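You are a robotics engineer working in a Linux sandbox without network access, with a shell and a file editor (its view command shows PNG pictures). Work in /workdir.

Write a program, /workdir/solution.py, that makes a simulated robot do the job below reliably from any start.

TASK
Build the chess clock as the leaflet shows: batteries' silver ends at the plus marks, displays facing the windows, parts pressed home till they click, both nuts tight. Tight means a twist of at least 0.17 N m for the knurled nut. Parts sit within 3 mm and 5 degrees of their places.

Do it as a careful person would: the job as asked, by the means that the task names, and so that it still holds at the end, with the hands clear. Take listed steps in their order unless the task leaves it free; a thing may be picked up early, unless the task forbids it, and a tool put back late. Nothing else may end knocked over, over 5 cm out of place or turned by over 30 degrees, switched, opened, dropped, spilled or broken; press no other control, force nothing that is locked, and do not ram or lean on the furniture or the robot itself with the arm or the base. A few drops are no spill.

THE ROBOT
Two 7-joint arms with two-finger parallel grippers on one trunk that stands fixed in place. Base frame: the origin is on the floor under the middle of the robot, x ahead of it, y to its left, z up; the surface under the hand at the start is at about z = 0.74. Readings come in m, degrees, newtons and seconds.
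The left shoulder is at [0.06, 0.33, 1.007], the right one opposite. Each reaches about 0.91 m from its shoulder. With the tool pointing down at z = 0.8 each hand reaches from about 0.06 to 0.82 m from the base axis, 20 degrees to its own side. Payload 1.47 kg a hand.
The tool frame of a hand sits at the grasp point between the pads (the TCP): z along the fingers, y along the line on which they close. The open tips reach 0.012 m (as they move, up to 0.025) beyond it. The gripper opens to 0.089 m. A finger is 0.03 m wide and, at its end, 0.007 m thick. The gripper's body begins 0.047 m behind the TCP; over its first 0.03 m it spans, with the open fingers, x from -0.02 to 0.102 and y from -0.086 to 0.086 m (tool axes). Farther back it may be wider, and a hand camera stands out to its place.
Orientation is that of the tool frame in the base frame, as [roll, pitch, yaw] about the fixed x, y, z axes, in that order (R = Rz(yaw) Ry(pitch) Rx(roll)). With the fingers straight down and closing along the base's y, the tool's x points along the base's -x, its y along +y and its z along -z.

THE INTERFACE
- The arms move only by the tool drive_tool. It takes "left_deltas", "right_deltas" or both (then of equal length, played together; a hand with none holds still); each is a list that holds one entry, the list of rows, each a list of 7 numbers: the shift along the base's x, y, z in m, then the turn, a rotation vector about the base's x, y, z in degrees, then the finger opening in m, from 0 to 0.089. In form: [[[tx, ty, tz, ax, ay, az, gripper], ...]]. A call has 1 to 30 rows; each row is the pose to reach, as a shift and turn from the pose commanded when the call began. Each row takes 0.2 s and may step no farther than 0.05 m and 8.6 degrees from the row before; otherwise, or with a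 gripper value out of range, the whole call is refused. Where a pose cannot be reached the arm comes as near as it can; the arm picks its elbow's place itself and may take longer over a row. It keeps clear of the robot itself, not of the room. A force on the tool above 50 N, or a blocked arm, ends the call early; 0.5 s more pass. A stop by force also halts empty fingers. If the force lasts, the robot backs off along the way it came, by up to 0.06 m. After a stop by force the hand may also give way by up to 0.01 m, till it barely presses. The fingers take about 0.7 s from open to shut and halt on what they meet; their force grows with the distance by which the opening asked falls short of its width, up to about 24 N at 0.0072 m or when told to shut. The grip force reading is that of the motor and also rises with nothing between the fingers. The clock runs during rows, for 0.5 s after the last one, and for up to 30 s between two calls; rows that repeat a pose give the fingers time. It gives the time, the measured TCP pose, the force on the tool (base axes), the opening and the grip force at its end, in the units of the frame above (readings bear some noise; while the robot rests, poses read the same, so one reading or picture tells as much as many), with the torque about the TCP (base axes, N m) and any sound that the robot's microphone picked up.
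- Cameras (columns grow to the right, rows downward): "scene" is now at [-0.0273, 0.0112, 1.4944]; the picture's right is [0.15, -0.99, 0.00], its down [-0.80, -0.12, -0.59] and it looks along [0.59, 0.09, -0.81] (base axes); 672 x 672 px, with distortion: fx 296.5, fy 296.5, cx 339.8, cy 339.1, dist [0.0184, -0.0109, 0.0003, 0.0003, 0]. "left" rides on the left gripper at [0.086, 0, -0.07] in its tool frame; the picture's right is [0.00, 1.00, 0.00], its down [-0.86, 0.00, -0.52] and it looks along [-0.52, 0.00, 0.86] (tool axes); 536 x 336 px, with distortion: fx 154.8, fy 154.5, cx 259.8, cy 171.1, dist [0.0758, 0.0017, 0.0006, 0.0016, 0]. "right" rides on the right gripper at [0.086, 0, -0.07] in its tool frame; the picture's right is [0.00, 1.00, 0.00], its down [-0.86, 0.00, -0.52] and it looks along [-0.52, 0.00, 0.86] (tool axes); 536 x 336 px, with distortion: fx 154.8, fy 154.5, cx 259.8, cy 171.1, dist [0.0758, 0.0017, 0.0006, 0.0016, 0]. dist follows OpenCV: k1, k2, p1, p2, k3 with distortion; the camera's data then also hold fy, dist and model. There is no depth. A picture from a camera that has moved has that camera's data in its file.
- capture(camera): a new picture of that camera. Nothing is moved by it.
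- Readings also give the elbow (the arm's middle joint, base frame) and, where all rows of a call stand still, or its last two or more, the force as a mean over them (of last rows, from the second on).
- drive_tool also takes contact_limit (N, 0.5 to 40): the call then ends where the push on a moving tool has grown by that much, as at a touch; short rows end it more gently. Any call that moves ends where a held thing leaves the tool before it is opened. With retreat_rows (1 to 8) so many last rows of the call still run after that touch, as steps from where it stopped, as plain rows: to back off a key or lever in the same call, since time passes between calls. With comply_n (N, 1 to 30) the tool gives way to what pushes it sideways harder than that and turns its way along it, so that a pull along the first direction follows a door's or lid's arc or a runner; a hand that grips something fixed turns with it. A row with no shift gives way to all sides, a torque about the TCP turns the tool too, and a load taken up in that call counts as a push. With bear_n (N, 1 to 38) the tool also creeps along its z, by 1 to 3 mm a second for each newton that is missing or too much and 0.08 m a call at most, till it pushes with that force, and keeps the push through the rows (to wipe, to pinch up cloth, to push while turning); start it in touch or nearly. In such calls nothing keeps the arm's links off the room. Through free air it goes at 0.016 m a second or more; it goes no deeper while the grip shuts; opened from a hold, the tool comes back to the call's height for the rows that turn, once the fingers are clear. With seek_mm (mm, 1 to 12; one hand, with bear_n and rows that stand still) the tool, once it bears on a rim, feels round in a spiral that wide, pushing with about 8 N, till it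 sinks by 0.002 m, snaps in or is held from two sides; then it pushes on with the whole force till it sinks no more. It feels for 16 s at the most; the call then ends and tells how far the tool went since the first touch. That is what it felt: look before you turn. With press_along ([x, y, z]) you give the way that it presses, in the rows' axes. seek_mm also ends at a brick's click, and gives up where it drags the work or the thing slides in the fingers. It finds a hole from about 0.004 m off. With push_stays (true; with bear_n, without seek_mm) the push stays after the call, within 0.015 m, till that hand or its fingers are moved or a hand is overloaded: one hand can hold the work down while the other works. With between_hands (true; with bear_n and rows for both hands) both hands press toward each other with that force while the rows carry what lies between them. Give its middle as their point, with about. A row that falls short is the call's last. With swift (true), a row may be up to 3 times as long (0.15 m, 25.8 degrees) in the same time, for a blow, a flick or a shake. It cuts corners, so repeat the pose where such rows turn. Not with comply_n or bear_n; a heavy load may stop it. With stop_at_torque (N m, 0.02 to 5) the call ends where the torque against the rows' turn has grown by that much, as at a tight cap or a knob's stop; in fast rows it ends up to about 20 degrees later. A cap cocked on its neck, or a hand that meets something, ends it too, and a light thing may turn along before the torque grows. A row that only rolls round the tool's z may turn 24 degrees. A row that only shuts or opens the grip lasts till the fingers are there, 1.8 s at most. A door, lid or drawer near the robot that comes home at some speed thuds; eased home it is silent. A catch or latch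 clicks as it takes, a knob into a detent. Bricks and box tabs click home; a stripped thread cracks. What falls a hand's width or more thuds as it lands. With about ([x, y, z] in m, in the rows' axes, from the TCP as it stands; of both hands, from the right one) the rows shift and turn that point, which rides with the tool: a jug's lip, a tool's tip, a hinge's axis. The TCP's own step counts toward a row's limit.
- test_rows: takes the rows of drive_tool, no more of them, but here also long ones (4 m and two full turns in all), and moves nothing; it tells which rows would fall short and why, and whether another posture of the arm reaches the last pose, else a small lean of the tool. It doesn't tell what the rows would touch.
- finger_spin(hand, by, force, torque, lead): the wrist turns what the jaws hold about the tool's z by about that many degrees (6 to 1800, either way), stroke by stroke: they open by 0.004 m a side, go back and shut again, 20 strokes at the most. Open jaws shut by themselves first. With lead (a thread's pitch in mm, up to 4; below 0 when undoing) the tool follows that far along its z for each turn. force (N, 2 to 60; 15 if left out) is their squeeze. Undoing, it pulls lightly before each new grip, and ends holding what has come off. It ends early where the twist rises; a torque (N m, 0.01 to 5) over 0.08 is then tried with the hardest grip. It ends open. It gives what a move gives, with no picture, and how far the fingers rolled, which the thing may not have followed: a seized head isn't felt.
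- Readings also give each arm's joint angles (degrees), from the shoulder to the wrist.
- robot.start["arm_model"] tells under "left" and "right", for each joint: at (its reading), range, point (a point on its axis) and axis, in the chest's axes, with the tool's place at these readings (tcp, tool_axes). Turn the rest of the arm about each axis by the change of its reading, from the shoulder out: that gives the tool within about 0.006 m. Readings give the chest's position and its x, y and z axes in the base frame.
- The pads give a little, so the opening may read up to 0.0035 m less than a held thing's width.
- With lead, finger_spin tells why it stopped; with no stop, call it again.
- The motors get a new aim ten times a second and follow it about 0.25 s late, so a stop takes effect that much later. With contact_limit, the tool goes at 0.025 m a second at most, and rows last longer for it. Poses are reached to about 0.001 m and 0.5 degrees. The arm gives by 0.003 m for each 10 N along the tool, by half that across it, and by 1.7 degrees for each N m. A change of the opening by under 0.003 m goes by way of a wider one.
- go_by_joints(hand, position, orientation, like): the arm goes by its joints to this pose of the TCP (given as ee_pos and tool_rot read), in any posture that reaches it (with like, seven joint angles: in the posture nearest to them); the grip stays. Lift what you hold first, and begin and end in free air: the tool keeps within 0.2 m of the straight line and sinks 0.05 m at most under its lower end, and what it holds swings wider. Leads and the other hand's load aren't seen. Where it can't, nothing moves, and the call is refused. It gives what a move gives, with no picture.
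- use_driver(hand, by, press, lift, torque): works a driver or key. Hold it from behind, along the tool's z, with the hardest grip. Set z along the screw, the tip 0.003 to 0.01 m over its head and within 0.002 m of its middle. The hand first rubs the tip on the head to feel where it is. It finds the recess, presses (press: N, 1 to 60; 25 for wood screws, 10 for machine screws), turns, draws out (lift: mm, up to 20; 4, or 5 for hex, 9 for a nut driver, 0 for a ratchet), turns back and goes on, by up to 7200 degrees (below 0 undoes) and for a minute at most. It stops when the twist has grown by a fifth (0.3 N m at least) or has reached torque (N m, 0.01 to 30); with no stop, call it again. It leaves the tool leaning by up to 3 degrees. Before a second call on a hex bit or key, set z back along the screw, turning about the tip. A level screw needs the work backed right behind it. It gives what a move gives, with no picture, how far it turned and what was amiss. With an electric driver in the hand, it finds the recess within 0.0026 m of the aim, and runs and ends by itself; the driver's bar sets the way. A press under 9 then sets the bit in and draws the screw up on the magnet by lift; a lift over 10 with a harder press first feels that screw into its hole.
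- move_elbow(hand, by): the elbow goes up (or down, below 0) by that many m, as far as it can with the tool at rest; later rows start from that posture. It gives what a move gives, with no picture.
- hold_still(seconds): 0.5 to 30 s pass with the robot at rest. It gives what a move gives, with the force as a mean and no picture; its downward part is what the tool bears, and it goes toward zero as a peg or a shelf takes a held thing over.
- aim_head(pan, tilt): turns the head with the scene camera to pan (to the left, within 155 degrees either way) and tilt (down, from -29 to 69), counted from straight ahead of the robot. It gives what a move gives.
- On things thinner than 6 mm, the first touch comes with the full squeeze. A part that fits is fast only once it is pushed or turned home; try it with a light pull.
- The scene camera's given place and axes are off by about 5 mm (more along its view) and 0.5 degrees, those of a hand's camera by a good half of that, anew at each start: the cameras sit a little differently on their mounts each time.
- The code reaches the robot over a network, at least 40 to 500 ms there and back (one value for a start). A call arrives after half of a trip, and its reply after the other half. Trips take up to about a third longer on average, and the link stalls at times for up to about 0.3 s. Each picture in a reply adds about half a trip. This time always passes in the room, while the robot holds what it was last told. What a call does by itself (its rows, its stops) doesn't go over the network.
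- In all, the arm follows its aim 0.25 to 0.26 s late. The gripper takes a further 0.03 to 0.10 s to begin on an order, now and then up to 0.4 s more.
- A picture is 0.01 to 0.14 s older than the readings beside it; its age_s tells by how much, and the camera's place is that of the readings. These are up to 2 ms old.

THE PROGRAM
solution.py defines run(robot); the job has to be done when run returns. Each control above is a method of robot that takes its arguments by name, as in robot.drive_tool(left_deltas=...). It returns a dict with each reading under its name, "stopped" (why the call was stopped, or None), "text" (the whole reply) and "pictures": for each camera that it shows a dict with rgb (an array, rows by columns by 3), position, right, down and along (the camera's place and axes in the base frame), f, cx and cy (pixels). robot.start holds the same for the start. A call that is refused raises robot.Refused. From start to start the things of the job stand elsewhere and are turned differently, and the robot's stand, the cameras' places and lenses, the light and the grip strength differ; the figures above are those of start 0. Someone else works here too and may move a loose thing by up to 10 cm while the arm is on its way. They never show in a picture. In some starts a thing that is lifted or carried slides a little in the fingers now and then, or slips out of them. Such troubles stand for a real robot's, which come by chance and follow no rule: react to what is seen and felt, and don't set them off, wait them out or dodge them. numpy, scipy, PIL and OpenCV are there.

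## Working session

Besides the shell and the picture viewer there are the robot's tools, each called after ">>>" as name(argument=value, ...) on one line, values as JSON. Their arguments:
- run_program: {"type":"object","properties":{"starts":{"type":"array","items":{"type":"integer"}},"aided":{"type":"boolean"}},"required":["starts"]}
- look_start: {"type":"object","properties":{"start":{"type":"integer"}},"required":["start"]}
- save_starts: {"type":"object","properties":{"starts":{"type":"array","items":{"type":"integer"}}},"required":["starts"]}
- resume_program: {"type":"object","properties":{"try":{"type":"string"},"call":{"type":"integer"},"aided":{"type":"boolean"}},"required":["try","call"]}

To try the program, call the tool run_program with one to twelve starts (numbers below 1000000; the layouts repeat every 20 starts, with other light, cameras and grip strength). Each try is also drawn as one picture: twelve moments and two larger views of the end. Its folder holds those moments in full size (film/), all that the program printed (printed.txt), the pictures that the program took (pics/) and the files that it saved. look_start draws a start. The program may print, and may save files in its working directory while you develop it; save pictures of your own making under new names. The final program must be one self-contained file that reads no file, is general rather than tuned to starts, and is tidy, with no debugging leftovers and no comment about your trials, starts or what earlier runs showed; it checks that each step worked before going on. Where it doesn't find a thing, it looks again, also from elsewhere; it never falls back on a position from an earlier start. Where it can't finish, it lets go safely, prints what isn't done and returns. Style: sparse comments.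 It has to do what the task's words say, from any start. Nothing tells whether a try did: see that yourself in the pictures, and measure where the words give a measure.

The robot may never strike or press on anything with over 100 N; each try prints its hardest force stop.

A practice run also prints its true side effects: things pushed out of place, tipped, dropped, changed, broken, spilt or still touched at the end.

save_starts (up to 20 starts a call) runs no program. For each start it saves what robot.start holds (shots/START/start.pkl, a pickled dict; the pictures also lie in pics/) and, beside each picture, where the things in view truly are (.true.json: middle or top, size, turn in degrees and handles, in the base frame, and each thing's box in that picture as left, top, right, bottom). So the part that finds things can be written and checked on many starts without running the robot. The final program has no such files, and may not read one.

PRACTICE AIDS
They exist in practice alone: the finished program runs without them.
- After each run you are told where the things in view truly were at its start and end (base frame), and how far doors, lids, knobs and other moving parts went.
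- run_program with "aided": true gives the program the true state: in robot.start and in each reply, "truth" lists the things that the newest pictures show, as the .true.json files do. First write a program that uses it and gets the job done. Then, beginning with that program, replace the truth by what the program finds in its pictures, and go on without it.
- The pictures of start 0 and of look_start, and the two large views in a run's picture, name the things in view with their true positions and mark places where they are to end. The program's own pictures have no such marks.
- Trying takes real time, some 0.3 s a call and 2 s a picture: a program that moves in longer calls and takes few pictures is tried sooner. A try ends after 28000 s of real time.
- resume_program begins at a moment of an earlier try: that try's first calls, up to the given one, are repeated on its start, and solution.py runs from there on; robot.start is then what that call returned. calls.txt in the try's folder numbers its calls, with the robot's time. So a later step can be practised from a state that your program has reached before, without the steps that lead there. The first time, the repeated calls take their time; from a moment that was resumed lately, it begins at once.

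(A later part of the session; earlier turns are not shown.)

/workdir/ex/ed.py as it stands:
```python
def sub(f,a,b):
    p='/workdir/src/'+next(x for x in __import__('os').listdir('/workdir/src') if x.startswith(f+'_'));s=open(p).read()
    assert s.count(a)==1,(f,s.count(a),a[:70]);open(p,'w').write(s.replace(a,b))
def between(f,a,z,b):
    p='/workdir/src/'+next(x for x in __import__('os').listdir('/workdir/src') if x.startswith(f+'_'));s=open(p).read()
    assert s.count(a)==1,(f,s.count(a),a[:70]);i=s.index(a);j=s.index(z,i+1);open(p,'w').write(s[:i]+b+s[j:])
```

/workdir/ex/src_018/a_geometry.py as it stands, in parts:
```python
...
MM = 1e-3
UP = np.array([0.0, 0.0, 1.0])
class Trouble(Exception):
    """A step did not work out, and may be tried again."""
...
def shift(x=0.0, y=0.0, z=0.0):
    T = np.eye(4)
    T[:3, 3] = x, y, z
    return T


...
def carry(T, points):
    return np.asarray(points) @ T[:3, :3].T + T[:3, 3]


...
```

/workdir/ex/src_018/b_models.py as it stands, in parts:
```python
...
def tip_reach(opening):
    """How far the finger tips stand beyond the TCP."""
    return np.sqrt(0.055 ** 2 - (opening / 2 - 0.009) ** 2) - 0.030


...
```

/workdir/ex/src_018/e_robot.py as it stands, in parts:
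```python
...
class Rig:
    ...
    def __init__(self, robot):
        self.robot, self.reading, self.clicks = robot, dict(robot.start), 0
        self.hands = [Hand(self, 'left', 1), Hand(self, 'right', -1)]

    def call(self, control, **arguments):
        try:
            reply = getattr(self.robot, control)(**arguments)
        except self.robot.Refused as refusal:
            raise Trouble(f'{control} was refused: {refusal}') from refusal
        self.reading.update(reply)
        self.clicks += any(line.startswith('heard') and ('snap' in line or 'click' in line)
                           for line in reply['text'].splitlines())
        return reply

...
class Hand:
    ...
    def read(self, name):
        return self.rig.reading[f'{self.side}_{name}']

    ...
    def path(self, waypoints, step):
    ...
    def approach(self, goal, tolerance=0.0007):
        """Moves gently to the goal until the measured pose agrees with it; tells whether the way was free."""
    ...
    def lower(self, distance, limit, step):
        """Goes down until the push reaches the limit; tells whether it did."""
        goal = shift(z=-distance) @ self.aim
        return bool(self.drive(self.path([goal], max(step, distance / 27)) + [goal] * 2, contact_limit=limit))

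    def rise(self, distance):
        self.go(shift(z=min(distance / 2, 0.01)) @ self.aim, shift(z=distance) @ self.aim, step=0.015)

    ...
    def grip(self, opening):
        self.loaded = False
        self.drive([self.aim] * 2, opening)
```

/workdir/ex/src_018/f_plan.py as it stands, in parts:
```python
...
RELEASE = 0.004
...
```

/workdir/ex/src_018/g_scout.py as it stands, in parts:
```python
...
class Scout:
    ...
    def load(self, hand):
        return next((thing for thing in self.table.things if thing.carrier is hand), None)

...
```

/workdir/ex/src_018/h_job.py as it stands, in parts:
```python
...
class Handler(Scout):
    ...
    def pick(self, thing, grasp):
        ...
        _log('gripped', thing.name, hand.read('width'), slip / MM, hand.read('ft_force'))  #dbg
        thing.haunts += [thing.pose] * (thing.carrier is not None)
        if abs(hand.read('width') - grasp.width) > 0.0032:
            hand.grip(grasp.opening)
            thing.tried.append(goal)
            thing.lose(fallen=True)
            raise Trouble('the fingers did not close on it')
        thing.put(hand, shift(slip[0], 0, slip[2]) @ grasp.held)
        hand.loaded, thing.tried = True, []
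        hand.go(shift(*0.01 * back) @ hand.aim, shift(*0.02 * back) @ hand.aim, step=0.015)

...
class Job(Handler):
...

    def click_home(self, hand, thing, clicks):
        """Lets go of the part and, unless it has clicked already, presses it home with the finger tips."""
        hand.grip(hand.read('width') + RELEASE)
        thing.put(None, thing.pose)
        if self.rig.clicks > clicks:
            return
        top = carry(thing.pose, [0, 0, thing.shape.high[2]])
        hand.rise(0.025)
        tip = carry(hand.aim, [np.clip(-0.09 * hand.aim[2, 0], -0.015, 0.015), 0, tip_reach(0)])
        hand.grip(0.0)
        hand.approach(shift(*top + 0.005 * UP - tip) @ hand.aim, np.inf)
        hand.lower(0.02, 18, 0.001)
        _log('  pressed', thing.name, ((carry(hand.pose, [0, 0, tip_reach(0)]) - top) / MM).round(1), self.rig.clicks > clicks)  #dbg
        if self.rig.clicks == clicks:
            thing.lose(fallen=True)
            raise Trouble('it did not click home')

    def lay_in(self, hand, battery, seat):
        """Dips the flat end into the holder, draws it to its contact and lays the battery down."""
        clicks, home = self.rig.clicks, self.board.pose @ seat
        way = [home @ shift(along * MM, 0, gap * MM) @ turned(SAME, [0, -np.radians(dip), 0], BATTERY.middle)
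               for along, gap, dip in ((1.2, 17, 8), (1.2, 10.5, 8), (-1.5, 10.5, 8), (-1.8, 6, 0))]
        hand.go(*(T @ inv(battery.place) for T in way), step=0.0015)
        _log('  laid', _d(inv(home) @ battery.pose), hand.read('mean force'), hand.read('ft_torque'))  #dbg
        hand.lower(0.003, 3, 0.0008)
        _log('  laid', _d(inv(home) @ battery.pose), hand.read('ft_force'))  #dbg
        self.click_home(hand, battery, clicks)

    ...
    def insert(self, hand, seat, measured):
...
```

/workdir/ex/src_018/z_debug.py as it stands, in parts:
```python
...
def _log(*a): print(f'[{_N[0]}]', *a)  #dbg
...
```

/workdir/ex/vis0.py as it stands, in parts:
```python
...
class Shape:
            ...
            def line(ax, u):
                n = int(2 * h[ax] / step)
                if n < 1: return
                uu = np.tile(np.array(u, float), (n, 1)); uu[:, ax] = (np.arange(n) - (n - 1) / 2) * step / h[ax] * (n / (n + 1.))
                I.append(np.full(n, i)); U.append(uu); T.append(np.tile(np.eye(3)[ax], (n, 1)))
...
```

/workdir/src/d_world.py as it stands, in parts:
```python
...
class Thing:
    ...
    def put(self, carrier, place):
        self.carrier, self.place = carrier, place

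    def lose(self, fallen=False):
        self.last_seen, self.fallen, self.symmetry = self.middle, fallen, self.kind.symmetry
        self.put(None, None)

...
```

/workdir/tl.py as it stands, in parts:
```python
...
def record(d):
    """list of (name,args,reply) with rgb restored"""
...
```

View /workdir/v/a.png

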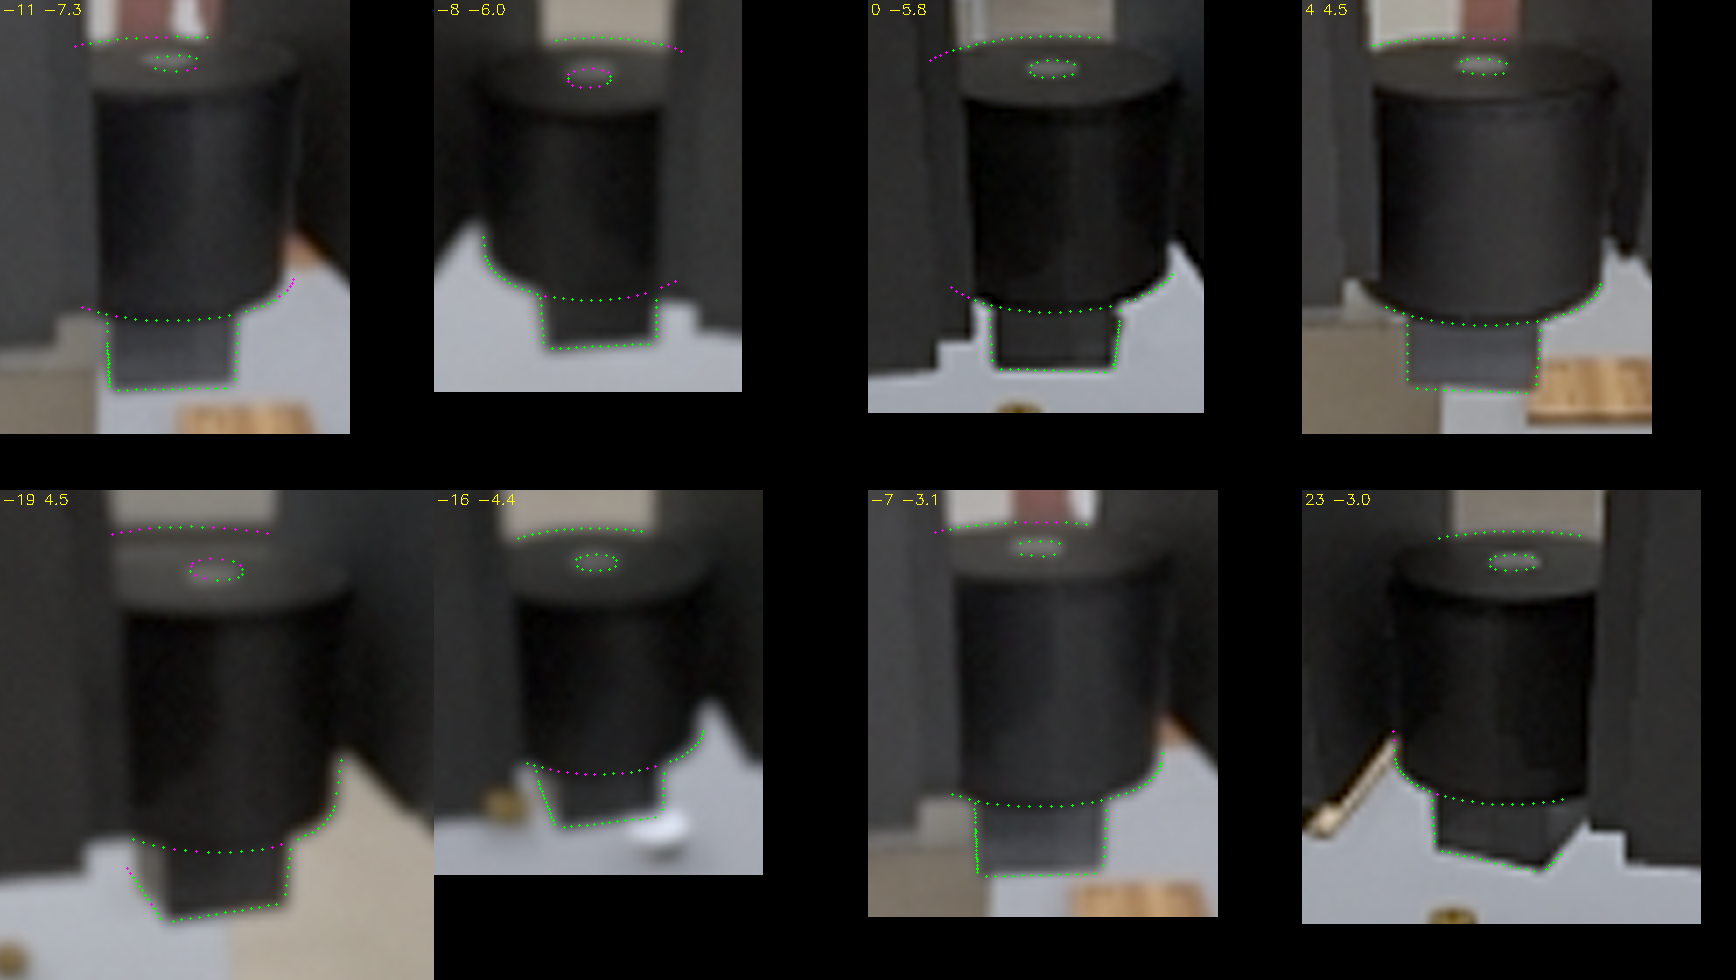

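```bash
cd /workdir && export X="track [^b]\|track b[ul]\|track bat\|go_by_\|option\|orient\|settled\|found\|resolve"; ./sl 018 38 182 362 190
```

```text
[189] between True 0.96 367 -0.16 -0.34 0.04
[190] gripped display 0.007 [-0.3006 0.4326 0.0216] [0.0, -0.2, -1.2]
[192] hold display 0.98 80 [-0.1 -0.2 0. ] [ 0. 0. -0.02] 
[192] onward True 0.2 False
[195] track board 0.9 1650 0.15 0.23 0.00
[195] hold display 1.0 80 [0.5 0.8 0.1] [0. 0.01 0.08] 
 [197] l seek F[-3.2, -1.3, 6.8] w0.0073 went: [-0.0033, 0.0061, -0.0044]
[197] seek -4.95 -4.81 -0.61 -1.70 -0.71 -0.45
The display: it did not enter.
[197] TROUBLE display it did not enter
[199] hold display 0.94 54 [-0.9 -0.2 -0.1] [-0. -0.02 -0.02] 
[206] shown 0.48 561 0.96 1.38 0.56 0.29 0.12 -0.15 
[209] onward False 0.1 False
[211] track board 0.91 1726 -23.67 11.56 4.98
[211] hold display 1.0 59 [-0.2 0.7 -0. ] [ 0. -0. 0.08] 
 [217] l seek F[0.4, -0.1, 0.0] w0.0069 went: [-0.0031, 0.0047, -0.0041] | r3: sank; the commanded pose is now the measured one
[217] seek -4.42 -2.28 -0.41 0.10 -0.78 -0.03
The display: it did not enter.
[217] TROUBLE display it did not enter
[219] hold display 0.55 82 [-0.2 0.1 0. ] [-0. 0.01 0.02] 
[226] shown 0.56 582 0.40 0.65 0.46 0.13 -0.08 0.17 
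[229] onward False 0.1 False
[231] track board 0.9 1720 -19.74 2.65 4.13
[231] hold display 0.99 73 [-0.1 0.7 0.1] [0. 0.02 0.08] 
 [234] l seek F[3.2, -6.5, 8.5] w0.0069 went: [-0.0063, 0.0055, -0.0047]
[234] seek -5.09 -4.76 -0.12 0.23 -0.87 0.04
The display: it did not enter.
[234] TROUBLE display it did not enter
[236] hold display 0.67 15 [-0.4 -0.1 -0.1] [-0. -0.01 -0.01] 
[236] onward False 0.2 False
[236] SETDOWN display [0.3907 0.3721 0.7402] 0.0 1.1355893243918247
 [238] l {cl: 2.5} F[0.0, -0.3, 0.0] w0.0069 r17: CONTACT
[253] FOUND display [0.3873 0.391 0.7437] 90 
[253] PLAN display 15.65 ('left', np.float64(0.064), ([ 0.39, 0.39, 0.76, 259.38, -0. , 0. ]), '-19.00 -0.00 19.81 -69.28 69.28 -69.28') 
[263] between True 0.99 199 -0.27 0.00 0.23 0.00 -0.12 -0.00
[264] gripped display 0.052 [0.0966 0.3967 0.0421] [0.2, 0.6, 0.1]
[266] hold display 1.0 140 [-0.2 0.1 0.5] [-0. 0.25 0. ] 
[266] onward True inf False
[266] HANDOVER display -5.658481316485558 [ 0.45 -0. 1.02 130.23 0. 0. ] [ 0.45 -0.03 1. 142.15 89.75 -0. ]
[271] shown 0.91 206 -0.09 -0.67 -0.59 -1.53 -0.00 -0.03 
[275] taken 0.0071 0.34 0.54 -0.24 -0.38 -0.20 0.13 [0.6, 0.2, -0.1]
[280] hold display 1.0 87 [-0.7 -0. 0.1] [0.01 0.02 0.03] 
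[280] onward True 0.4 False
[282] track board 0.92 1654 -28.61 9.51 -0.00 0.00 0.00 2.48
[282] hold display 0.87 39 [0.3 0.9 0.1] [0. 0.02 0.11] 
 [285] r seek F[0.9, -1.1, -0.4] w0.0069 went: [0.0, 0.0002, -0.0042] | heard: snap | r3: sank; the commanded pose is now the measured one
[285] seek -0.46 -0.10 -0.34 -0.19 -0.04 0.19
[288] track board 0.85 1651 0.04 -0.00 -0.10
[288] verify display 0.59 173 0.8
[288] DONE display board 460.48 -81.47 740.15 0.00 0.00 11.96 
[288] PLAN display 1.43 ('right', 0.023, ([ 0.42, 0.06, 0.79, 227.56, -0. , -0. ]), '0.00 -0.00 45.72 180.00 -0.00 -0.00') 
[296] between True 0.72 350 -0.96 0.13 0.64
[297] gripped display 0.0071 [ 0.0349 0.302 -0.1927] [-0.3, 0.8, 0.6]
[299] hold display 0.86 70 [-0.9 -0.6 -0. ] [ 0. 0.01 -0.05] 
[299] onward True 0.2 False
[302] track board 0.89 1320 0.13 -0.01 0.04
[302] hold display 0.84 82 [-0.3 1.1 0.1] [0. 0.01 0.08] 
 [304] r seek F[-6.2, -3.0, 7.2] w0.0069 went: [-0.0019, -0.0013, -0.0042]
[304] seek 0.32 -2.37 -0.36 -0.79 -0.22 -0.24
 [309] r {cl: 18} F[-0.6, -0.2, 2.1] w0.0 r15: CONTACT
[309] pressed display [7.2 2. 1. ] False
The display: it did not click home.
[309] TROUBLE display it did not click home
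[313] track board 0.84 1503 -2.88 -1.34 -0.15
[317] track board 0.85 1785 0.07 -0.10 -0.01
[321] track board 0.76 1608 -0.22 0.26 -0.01
[321] FOUND display [ 0.4392 -0.1321 0.7707] 5 
[321] PLAN display 5.75 ('right', 0.015, ([ 0.44, -0.13, 0.8 , 254.05, -1.16, 4.8 ]), '0.00 -0.00 45.72 180.00 -0.00 -0.00') 
[325] track board 0.87 1409 0.09 -0.25 -0.04
 [327] r {cl: 6} F[0.3, 0.9, 0.8] w0.0148 r5: CONTACT
[328] between False 0.78 107 -0.55 1.14 -0.10 0.00 -0.04 -0.43
[328] gripped display 0.0148 [-0.1033 -0.4365 14.0716] [0.3, 0.9, 0.8]
The display: the fingers did not close on it.
[329] TROUBLE display the fingers did not close on it
[333] track board 0.76 1614 -0.15 0.18 0.02
[337] track board 0.87 1781 0.27 -0.18 0.04
[341] track board 0.83 1498 -0.24 0.01 -0.09
[341] FOUND display [ 0.4386 -0.1321 0.7707] 2 
[341] PLAN display 4.88 ('right', 0.015, ([ 0.44, -0.13, 0.8 , 73.35, 7.38, 3.76]), '11.18 0.00 45.43 -0.00 -172.00 -0.00') 
[345] track board 0.85 1323 -0.00 0.27 -0.00 0.00 0.00 0.06
[349] between True 0.96 84 1.56 0.22 -0.01 0.00 -0.03 -0.81
[350] gripped display 0.0073 [-0.3558 0.1304 0.4093] [-0.4, -0.3, 0.2]
[352] hold display 0.15 41 [-0.3 0.1 -0.1] [ 0. -0.01 0.01] 
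[359] shown 0.93 562 0.79 0.87 0.92 0.40 -0.26 -0.09 
[362] onward False 0.1 False
```

```bash
cd /workdir && grep "calibrated\|DONE red" keep/018/018_start38/log.txt | cut -c1-120; cat > ex/seeks2.py <<'E'
import pickle,glob,re,numpy as np,os,sys
from collections import defaultdict
R=defaultdict(list)
for d in sorted(glob.glob('keep/01[2-9]/0*_start*')+glob.glob('keep/02*/0*_start*')):
    log=open(d+'/log.txt').read();H=[(int(a),b) for a,b in re.findall(r'\[(\d+)\] hold ([a-z ]+) \d',log)]
    S={int(a):np.array(b.split(),float) for a,b in re.findall(r'\[(\d+)\] seek (.*)',log)}
    f=open(d+'/record.pkl','rb');i=0;t=0
    try:
        while True:
            name,a,o=pickle.load(f)
            if 'seek_mm' in a:
                nm=[b for n,b in H if n<=i][-1];w=[v for k,v in o.items() if 'went' in k];h='left' if 'left_deltas' in a else 'right'
                R[nm.split()[-1]].append((os.path.basename(d),i,h[0],round(o['t']-t,1),'snap' in o['text'],(np.array(w[0])*1000).round(1) if w else None,S.get(i),o[h+'_ft_force'],o['text']))
            i+=1;t=o.get('t',t)
    except EOFError:pass
np.set_printoptions(precision=1,suppress=True,linewidth=200)
for k,L in R.items():
    ok=[x for x in L if x[4]];print(k,len(L),'snapped',len(ok),'dt',np.percentile([x[3] for x in ok],[0,50,90,100]),'dz',np.percentile([x[5][2] for x in ok if x[5] is not None],[0,10,50,90,100]),'dxy',np.percentile([np.hypot(*x[5][:2]) for x in ok if x[5] is not None],[50,80,90,100]),'gap',np.percentile([x[6][2] for x in ok if x[6] is not None],[0,10,50,90,100]))
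    if k!='battery':
      for x in L:
        if not x[4] or x[5] is not None and np.hypot(*x[5][:2])>2:print('   ',*x[:8])
print([x for x in R['display'] if not x[4]][-1][8].split('head pan')[1])
E
python3 ex/seeks2.py
```

```text
[21] calibrated left 0.9 534.69 -99.90 740.15 0.00 0.00 0.04 1.23 -1.51 -10.67 0.04 -0.07 -0.04
[37] calibrated right 0.91 534.33 -100.14 739.47 0.00 0.00 0.00 3.65 0.30 3.64 -0.04 0.35 -0.13
[621] DONE red button board 436.04 -85.53 740.15 0.00 0.00 5.71 
buzzer 42 snapped 35 dt [2.  2.2 3.7 6.5] dz [-14.2  -1.   -0.8  -0.7  -0.1] dxy [0.2 0.5 0.8 2.2] gap [0.3 0.4 1.  1.5 3. ]
    014_start19 79 r 4.3 True [-1.1 -1.9 -5.2] [-0.2 -0.6  0.5 -0.1 -0.4 -0.1] [0.4, 0.5, 0.8]
    017_start11 119 r 6.8 False [-0.8  0.   0.3] [ 0.2 -0.3  1.6  0.4  0.9 -0.8] [-0.3, -0.5, 3.4]
    017_start11 136 r 12.9 False [-2.4 -8.4  0. ] [ 0.9  7.7  6.5 -0.7  0.6  0.8] [1.2, 5.8, 6.3]
    017_start5 81 r 2.5 False [ 0.3  0.2 -0.6] [ 0.1  0.   0.8  0.   0.1 -0.3] [-1.4, 0.1, 0.9]
    017_start6 90 r 3.3 False [ -1.5  -1.3 -21.5] [-0.9 -0.6 30.3  1.2 -0.3  1.4] [-0.4, -1.3, 0.7]
    017_start6 108 r 6.3 False [ -6.6  -1.5 -10.1] [-5.9 -0.4 20.2  1.8 -0.7  1.4] [0.0, -1.5, -0.7]
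    017_start6 126 r 6.4 False [-3.3 -1.  -0.2] [ 0.3 -2.1  2.   1.   0.1 -1.5] [-0.7, -1.1, 1.8]
    018_start44 87 r 9.5 False [-3.3 -7.8 -0.4] [ 2.5  7.8  2.1 -0.4  0.8 -1.6] [4.5, -1.0, 6.3]
timer 39 snapped 36 dt [2.6 3.7 5.1 9.4] dz [-6.  -5.  -4.5 -3.7 -3.2] dxy [0.6 0.8 0.9 2.5] gap [-1.  -0.3  0.3  1.2  1.5]
    014_start13 129 r 5.3 True [-0.4 -2.5 -5. ] [ 0.7  0.7 -0.9 -0.   0.5 -0.2] [-1.1, 0.4, 0.4]
    016_start12 112 r 11.1 False [-3.2 -3.  -4.9] [ 1.5 -2.3  0.9  0.2  1.6  0. ] [0.7, -1.3, -0.1]
    016_start12 132 r 17.6 False [-4.1 -3.7 -3. ] [ 2.3 -4.1  1.9 -0.5  1.1  0.5] [-0.8, -2.2, 7.6]
    018_start21 114 r 9.4 False [ 0.3  0.4 -3.1] [-0.2  0.4  1.6 -0.5 -0.   0.3] [-0.4, -0.2, -0.3]
battery 56 snapped 28 dt [3.3 3.7 4.1 4.8] dz [-5.  -4.8 -4.5 -4.2 -3. ] dxy [0.3 0.4 0.5 0.6] gap [-0.7 -0.5 -0.2  0.3  0.5]
display 69 snapped 65 dt [ 2.6  4.8  6.9 11. ] dz [-5.5 -5.3 -4.9 -4.2 -3.3] dxy [0.7 1.2 2.  3.1] gap [-0.9 -0.6 -0.2  0.1  7.4]
    014_start8 161 l 6.5 True [-1.7  2.6 -5.2] [-1.2 -0.7 -0.6  0.2 -0.2  0. ] [0.9, -0.9, -1.7]
    016_start2 167 l 10.7 True [-2.2  0.1 -5.1] [ 1.2 -1.8  0.1  0.5 -0.6 -0.2] [1.0, -0.3, -3.0]
    017_start3 91 l 6.2 True [-1.8  2.1 -5.3] [-0.9 -0.2 -0.5  0.3 -0.5  0.2] [0.5, -1.3, 0.0]
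    017_start6 226 l 6.5 True [-1.   1.9 -5.3] [-0.9 -0.6 -0.1  0.5 -0.4 -0.2] [0.0, -0.9, -2.2]
    017_start7 196 l 6.8 True [-1.4  1.5 -5.3] [-0.7 -0.9 -0.2  0.6 -0.  -0.1] [-0.1, -0.4, 0.1]
    018_start33 209 l 6.3 True [-1.1  2.3 -5.3] [-0.8 -0.5 -0.   0.3 -0.7 -0.1] [0.4, -0.5, -3.4]
    018_start35 602 l 6.3 True [-1.   2.3 -5.5] [-0.8 -0.6 -0.2  0.3 -0.   0. ] [-0.8, -0.3, -0.1]
    018_start38 197 l 17.4 False [-3.3  6.1 -4.4] [-5.  -4.8 -0.6 -1.7 -0.7 -0.5] [-3.2, -1.3, 6.8]
    018_start38 217 l 15.7 False [-3.1  4.7 -4.1] [-4.4 -2.3 -0.4  0.1 -0.8 -0. ] [0.4, -0.1, 0.0]
    018_start38 234 l 16.2 False [-6.3  5.5 -4.7] [-5.1 -4.8 -0.1  0.2 -0.9  0. ] [3.2, -6.5, 8.5]
    018_start38 304 r 17.2 False [-1.9 -1.3 -4.2] [ 0.3 -2.4 -0.4 -0.8 -0.2 -0.2] [-6.2, -3.0, 7.2]Traceback (most recent call last):
  File "/workdir/ex/seeks2.py", line 18, in <module>
    ok=[x for x in L if x[4]];print(k,len(L),'snapped',len(ok),'dt',np.percentile([x[3] for x in ok],[0,50,90,100]),'dz',np.percentile([x[5][2] for x in ok if x[5] is not None],[0,10,50,90,100]),'dxy',np.percentile([np.hypot(*x[5][:2]) for x in ok if x[5] is not None],[50,80,90,100]),'gap',np.percentile([x[6][2] for x in ok if x[6] is not None],[0,10,50,90,100]))
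                                                                    ~~~~~~~~~~~~~^^^^^^^^^^^^^^^^^^^^^^^^^^^^^^^^^^
    return _quantile_unchecked(
        a, q, axis, out, overwrite_input, method, keepdims, weights)
    return _ureduce(a,
                    func=_quantile_ureduce_func,
    ...<5 lines>...
                    overwrite_input=overwrite_input,
                    method=method)
    r = func(a, **kwargs)
    result = _quantile(arr,
                       quantiles=q,
    ...<2 lines>...
                       out=out,
                       weights=wgt)
    slices_having_nans = np.isnan(arr[-1, ...])
                                  ~~~^^^^^^^^^
IndexError: index -1 is out of bounds for axis 0 with size 0
```

```bash
cd /workdir && grep -n "found stand\|orient stand\|orient display\|track stand" keep/018/018_start38/log.txt | cut -c1-100 | head -20; for d in keep/01[2-7]/0*; do grep -h "orient stand\|orient display" $d/log.txt | awk '{printf "%s ", $4}'; echo -n "| "; done; python3 ex/shows.py keep/018/018_start38 'shown:display' 0 400 4 330
```

```text
39:[42] found stand 0.66 [ 0.877 -0.234] 93 0
40:[42]   orient stand -0.63
41:[42]   orient display 0.54
42:[42]   orient display 0.52
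53:[51] track stand 0.2 565 1.35 2.36 0.00 0.00 0.00 8.05
104:[79] found stand 0.76 [0.421 0.098] 94 0
105:[79]   orient stand 0.27
106:[79]   orient display 0.37
107:[79]   orient display 0.23
219:[186] track stand 0.94 627 0.84 0.72 0.00 0.00 0.00 0.15
313:[292] track stand 0.66 431 0.53 -0.07 0.00 0.00 0.00 0.07
-0.32 0.37 0.31 | -0.32 0.32 0.42 | 0.22 0.33 0.22 | -0.34 0.36 0.43 | 0.38 0.47 0.42 | -0.31 0.36 0.31 | 0.43 0.47 0.44 | -0.26 0.21 0.28 | -0.25 0.23 0.44 | -0.29 0.25 0.34 | -0.32 0.38 0.31 | -0.31 0.33 0.37 | 0.44 0.47 0.44 | 0.32 0.31 0.42 | 0.22 0.33 0.21 | -0.29 0.32 0.26 | 0.38 0.46 0.44 | -0.29 0.3 0.32 | 0.34 0.35 0.33 | -0.32 0.35 0.32 | 0.44 0.47 0.44 | -0.26 0.23 0.27 | -0.26 0.24 0.44 | -0.28 0.26 0.31 | 0.25 0.49 0.5 | 0.36 0.37 0.43 0.0 | 0.35 0.37 0.33 | 0.23 0.36 0.22 | -0.27 0.29 0.27 | 0.37 0.47 0.41 | | 0.31 0.32 0.3 | 0.37 0.38 0.36 | -0.26 0.21 0.28 | -0.28 0.29 0.45 | 0.33 0.34 0.34 | 0.26 0.56 0.52 | -0.28 0.33 0.27 | 0.37 0.36 0.44 | 0.41 0.5 0.37 | 0.34 0.35 0.33 | 0.23 0.36 0.22 | -0.33 0.34 0.37 | -0.3 0.35 0.28 | 0.38 0.39 0.38 | -0.27 0.22 0.28 | 0.29 0.33 0.3 | -0.28 0.27 0.48 | 0.26 0.56 0.52 | 
```

View /workdir/v/a.png

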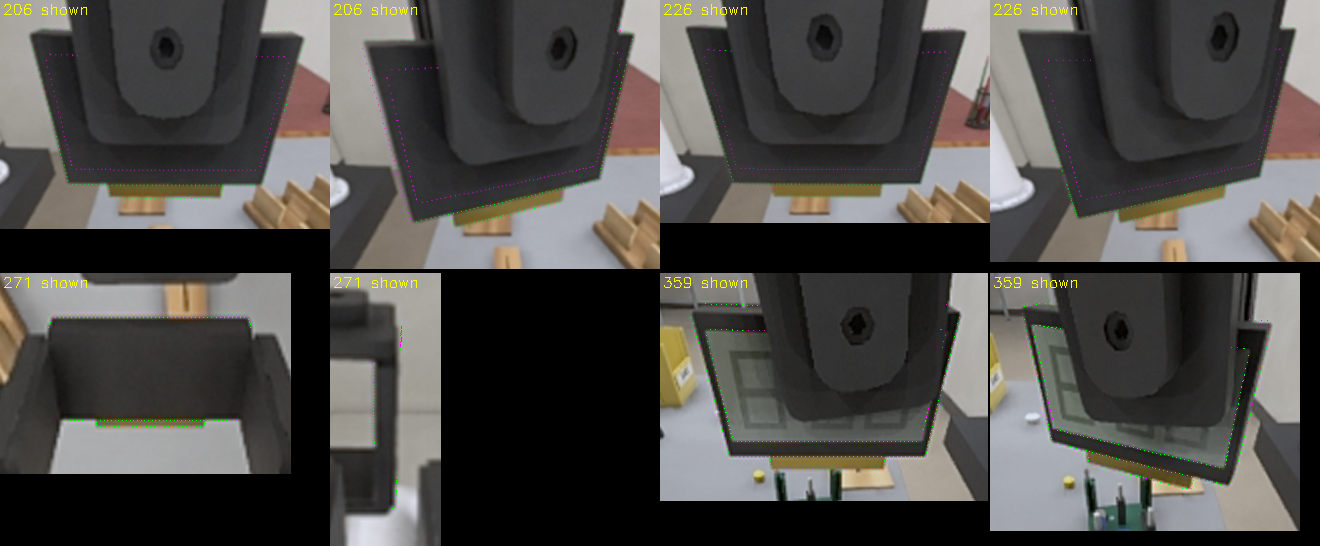

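```bash
cd /workdir && export X="track\|go_by_\|option\|orient\|found\|resolve\|looked"; ./sl 018 22 318 345 170; echo; ./sl 018 43 211 236 170; echo; ./sl 018 35 428 580 170
```

```text
[321] between True 0.8 325 0.87 -0.20 0.11
[322] gripped short panel 0.004 [0.1983 0.3414 0.341 ] [-0.5, 0.1, -0.2]
[324] hold short panel 0.82 126 [0.2 0.1 0. ] [-0. 0.01 -0.02] 
[324] onward True 0.0 False
[326] hold short panel 0.92 102 [ 0.4 0.3 -0. ] [ 0. -0. -0.07] 
 [327] l {cl: 6} F[0.2, 0.5, -0.4] w0.004 r5: CONTACT
The short panel: something is in its way.
[327] TROUBLE short panel something is in its way
[329] hold short panel 0.91 87 [ 0.2 -0.1 -0. ] [ 0.01 -0. -0.19] 
[336] shown 0.77 226 -0.05 0.05 0.32 0.08 0.21 -0.69 
[339] onward False 0.0 False
[341] hold short panel 0.79 85 [-0.1 0. -0.1] [ 0. -0.01 -0.15] 

[212] between True 0.89 185 0.21 0.25 -0.25
[213] gripped battery 0.014 [ 0.1567 -0.1205 0.2732] [-0.6, 0.0, 0.8]
[215] hold battery 0.67 115 [-0.3 0.2 0.2] [0. 0.08 0.03] 
[215] onward True 3.3 False
[217] hold battery 0.37 120 [-0.1 -0.3 -0. ] [0. 0.01 0.02] 
The battery: it has moved in the fingers.
[217] TROUBLE battery it has moved in the fingers
[219] hold battery 0.58 132 [-0.3 -0.2 0.1] [-0. 0.06 0.09] 
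[226] shown 0.63 150 -1.37 -0.91 -0.02 0.00 0.05 -0.13 
[231] onward False 3.7 False
[233] hold battery 0.4 128 [-0.8 0.6 -0.1] [-0. 0.01 -0.02] 
[235] laid -1.64 0.31 6.92 0.10 0.13 0.18 [0.22, -1.3, -0.45] [-0.05, -0.02, -0.02]
 [236] l {cl: 3} F[-0.4, -0.3, 0.8] w0.014 r4: CONTACT
[236] laid -1.24 -0.24 5.12 0.00 0.13 0.18 [-0.4, -0.3, 0.8]

[433] between True 0.75 186 0.11 0.08 0.05
[434] gripped battery 0.014 [-0.517 0.2099 0.0526] [0.1, -0.4, 0.0]
[436] hold battery 0.58 153 [-0.3 -0. 0.1] [ 0. 0.08 -0.06] 
[436] onward True 2.9 False
[439] hold battery 0.77 131 [-0.2 0.3 0.1] [0. 0.03 0.07] 
 [440] l {cl: 6} F[-0.3, -0.1, -1.3] w0.0002 r12: the held thing left the tool; the commanded pose is now the measured one
The battery: it has left the fingers.
[440] TROUBLE battery it has left the fingers
[440] LOST battery [ 0.5108 -0.0922 0.7883]
[456] FOUND battery [ 0.5122 -0.0923 0.7643] 2 
[456] PLAN battery 10.8 ('left', 0.03, ([ 0.51, -0.09, 0.79, 132.43, -14.15, 0.06]), '-2.20 -0.00 30.71 -178.25 0.00 -25.05') 
 [465] l {cl: 6} F[0.0, 2.9, 1.8] w0.0294 r3: CONTACT
[466] between False 0.92 137 0.10 -0.12 0.00 -0.01 0.00 0.27
[466] gripped battery 0.0294 [-3.7378 0.9422 15.8413] [0.0, 2.9, 1.8]
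The battery: the fingers did not close on it.
[467] TROUBLE battery the fingers did not close on it
[482] FOUND battery [ 0.5111 -0.0927 0.764 ] 2 
[482] PLAN battery 9.84 ('left', 0.022, ([ 0.51, -0.09, 0.79, 132.07, 2.11, -0.02]), '7.00 -0.00 28.96 180.00 -0.00 -0.00') 
 [493] l {cl: 6} F[-0.2, 0.8, -0.5] w0.0221 r7: CONTACT
[494] between False 0.89 130 0.05 0.20 0.00 0.01 -0.00 -0.18
[495] gripped battery 0.0132 [0.9214 0.4382 3.0526] [-1.0, 0.5, 0.0]
 [496] l {} F[0.2, -0.1, 0.1] w0.0 r3: the held thing left the tool; the commanded pose is now the measured one
The battery: it has left the fingers.
[496] TROUBLE battery it has left the fingers
[496] LOST battery [ 0.5118 -0.0926 0.7802]
[512] FOUND battery [ 0.5117 -0.0929 0.7647] 1 
[512] PLAN battery 7.65 ('left', 0.022, ([ 0.51, -0.09, 0.79, 132.73, 1.14, 0. ]), '7.00 -0.00 28.96 180.00 -0.00 -0.00') 
 [521] l {cl: 6} F[-1.3, 0.0, 0.0] w0.0221 r5: CONTACT
[522] between False 0.94 126 0.15 -0.32 0.00 0.01 -0.00 -0.37
[522] gripped battery 0.0221 [-0.5403 -0.3709 11.6037] [-1.3, 0.0, 0.0]
The battery: the fingers did not close on it.
[523] TROUBLE battery the fingers did not close on it
[538] FOUND battery [ 0.5116 -0.0929 0.7645] 1 
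[538] PLAN battery 9.0 ('right', 0.022, ([ 0.51, -0.08, 0.79, 241.27, 9.11, -0. ]), '-14.91 0.00 27.92 0.00 172.00 0.00') 
 [545] r {cl: 6} F[0.2, 1.7, -0.9] w0.0223 r6: CONTACT
[546] between False 0.85 107 0.38 -0.31 0.01 -0.00 0.00 0.24
[546] gripped battery 0.0223 [-0.923 0.8316 4.1951] [0.2, 1.7, -0.9]
The battery: the fingers did not close on it.
[547] TROUBLE battery the fingers did not close on it
[559] FOUND battery [ 0.5114 -0.0938 0.7647] 2 
[559] PLAN battery 11.28 ('left', 0.03, ([ 0.51, -0.08, 0.79, 132.41, -24.45, 0.03]), '-3.78 -0.00 32.66 -175.39 0.00 -40.49') 
[571] between True 0.85 158 -0.07 -0.22 -0.00 0.00 0.00 -0.13
[572] gripped battery 0.0141 [-0.0285 -0.5426 -0.5099] [-1.1, 0.9, -0.4]
[574] hold battery 0.69 119 [0.2 0.1 0.1] [ 0. 0.01 -0.02] 
[574] onward True 2.9 False
[576] hold battery 0.7 120 [-0.3 -0.2 0.1] [ 0. 0.02 -0.01] 
[578] laid -1.07 0.67 6.89 -0.01 0.06 -0.30 [-0.45, -1.93, -0.15] [-0.06, 0.01, 0.0]
 [579] l {cl: 3} F[-0.7, -1.5, 0.3] w0.0138 r4: CONTACT
[579] laid -0.98 0.89 5.89 -0.01 0.06 -0.20 [-0.7, -1.5, 0.3]
```

```bash
cd /workdir && cat ex/mk.py ex/x_drop.py build.sh; python3 - <<'E'
import sys;sys.path.insert(0,'/workdir/ex')
from ed import *
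# click flag
sub('e',"self.robot, self.reading, self.clicks = robot, dict(robot.start), 0","self.robot, self.reading, self.clicked = robot, dict(robot.start), False")
sub('e',"""        self.clicks += any(line.startswith('heard') and ('snap' in line or 'click' in line)
                           for line""","""        self.clicked |= any(line.startswith('heard') and ('snap' in line or 'click' in line)
                            for line""")
sub('h',"        hand.loaded, thing.tried = True, []\n","        hand.loaded, thing.tried, self.rig.clicked = True, [], False\n")
between('h',"    def click_home(self","    def lay_in(self",'''    def let_go(self, hand, thing):
        hand.grip(hand.read('width') + RELEASE)
        thing.put(None, thing.pose)

    def click_home(self, hand, thing):
        """Unless the part has clicked already, presses it home with the finger tips."""
        if self.rig.clicked:
            return
        top = carry(thing.pose, [0, 0, thing.shape.high[2]])
        hand.rise(0.025)
        tip = carry(hand.aim, [np.clip(-0.09 * hand.aim[2, 0], -0.015, 0.015), 0, tip_reach(0)])
        hand.grip(0.0)
        hand.approach(shift(*top + 0.005 * UP - tip) @ hand.aim, np.inf)
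        hand.lower(0.02, 18, 0.001)
        _log('  pressed', thing.name, ((carry(hand.pose, [0, 0, tip_reach(0)]) - top) / MM).round(1), self.rig.clicked)  #dbg
        if not self.rig.clicked:
            thing.lose(fallen=True)
            raise Trouble('it did not click home')

''')
E
cat ex/ed.py; grep -n "clicks\|def lay_in\|def click_home" src/*.py
```

```text
"""python3 ex/mk.py 'PLANS dict' seed 'where list': dev build + drop hook"""
import sys,os;sys.path[:0]=['/workdir'];import tl
os.system('./build.sh')
ys={s:list(tl.start(s)['left_ee_pos'])+list(tl.start(s)['right_ee_pos']) for s in range(20)}
open('solution.py','a').write(f'\n_YS={ys}\n_PLANS={sys.argv[1]}\n_SEED={sys.argv[2]}\n_WHERE={sys.argv[3]}\n'+open('ex/x_drop.py').read())

_START = min(_YS, key=lambda s: 0)
def _choose(self):
    key = self.rig.robot.start['left_ee_pos'] + self.rig.robot.start['right_ee_pos']
    start = min(_YS, key=lambda s: norm(np.subtract(_YS[s], key)))
    if start not in _PLANS: return _build(self)
    rng = np.random.default_rng(start + _SEED); keep, drops = _PLANS[start]; todo = [k in drops for k in keep]
    STEPS[:] = [STEPS[k] for k in keep]; state = {}
    fit_part, align = self.fit_part, self.align
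    def fit2(thing, seat):
        state['drop'] = todo.pop(0)
        try: fit_part(thing, seat)
        except Defeat as e:
            _log('DEFEAT', thing.name, e); self.withdraw()
            if thing.pose is None: self.table.things.remove(thing)
            else: thing.put(self.board, inv(self.board.pose) @ thing.pose)
    def align2(hand, seat, measured):
        if state.pop('drop', 0):
            thing = self.load(hand); goal = self.board.pose @ seat @ inv(thing.place); t = rng.choice(_WHERE)
            p = (1 - t) * hand.posture(hand.aim) + t * hand.posture(goal); p[2] = goal[2, 3] - seat[2, 3] + .1
            self.bring(hand, hand.posed(p)); _log('DROP', thing.name, t)
            hand.drive([shift(x=.002) @ hand.aim, shift(x=.004) @ hand.aim, hand.aim], hand.read('width') + .004); hand.drive([hand.aim] * 3, 0.0)
        align(hand, seat, measured)
    self.fit_part, self.align = fit2, align2
    _build(self)
_build, Job.build = Job.build, _choose
#!/bin/bash
# ./build.sh -> dev build ; ./build.sh final -> stripped
cd /workdir
if [ "$1" = final ]; then cat src/[a-y]_*.py | grep -v '#dbg$' > solution.py; else cat src/*.py > solution.py; fi
python3 -c "import ast;ast.parse(open('solution.py').read())" && wc -l solution.py
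def sub(f,a,b):
    p='/workdir/src/'+next(x for x in __import__('os').listdir('/workdir/src') if x.startswith(f+'_'));s=open(p).read()
    assert s.count(a)==1,(f,s.count(a),a[:70]);open(p,'w').write(s.replace(a,b))
def between(f,a,z,b):
    p='/workdir/src/'+next(x for x in __import__('os').listdir('/workdir/src') if x.startswith(f+'_'));s=open(p).read()
    assert s.count(a)==1,(f,s.count(a),a[:70]);i=s.index(a);j=s.index(z,i+1);open(p,'w').write(s[:i]+b+s[j:])
src/h_job.py:289:    def click_home(self, hand, thing):
src/h_job.py:304:    def lay_in(self, hand, battery, seat):
src/h_job.py:306:        clicks, home = self.rig.clicks, self.board.pose @ seat
src/h_job.py:313:        self.click_home(hand, battery, clicks)
src/h_job.py:316:        clicks = self.rig.clicks
src/h_job.py:320:        if self.rig.clicks == clicks and (aside > 0.004 or self.gap(thing, seat) > (thing.kind.depth - 2) * MM):
src/h_job.py:322:        self.click_home(hand, thing, clicks)
```

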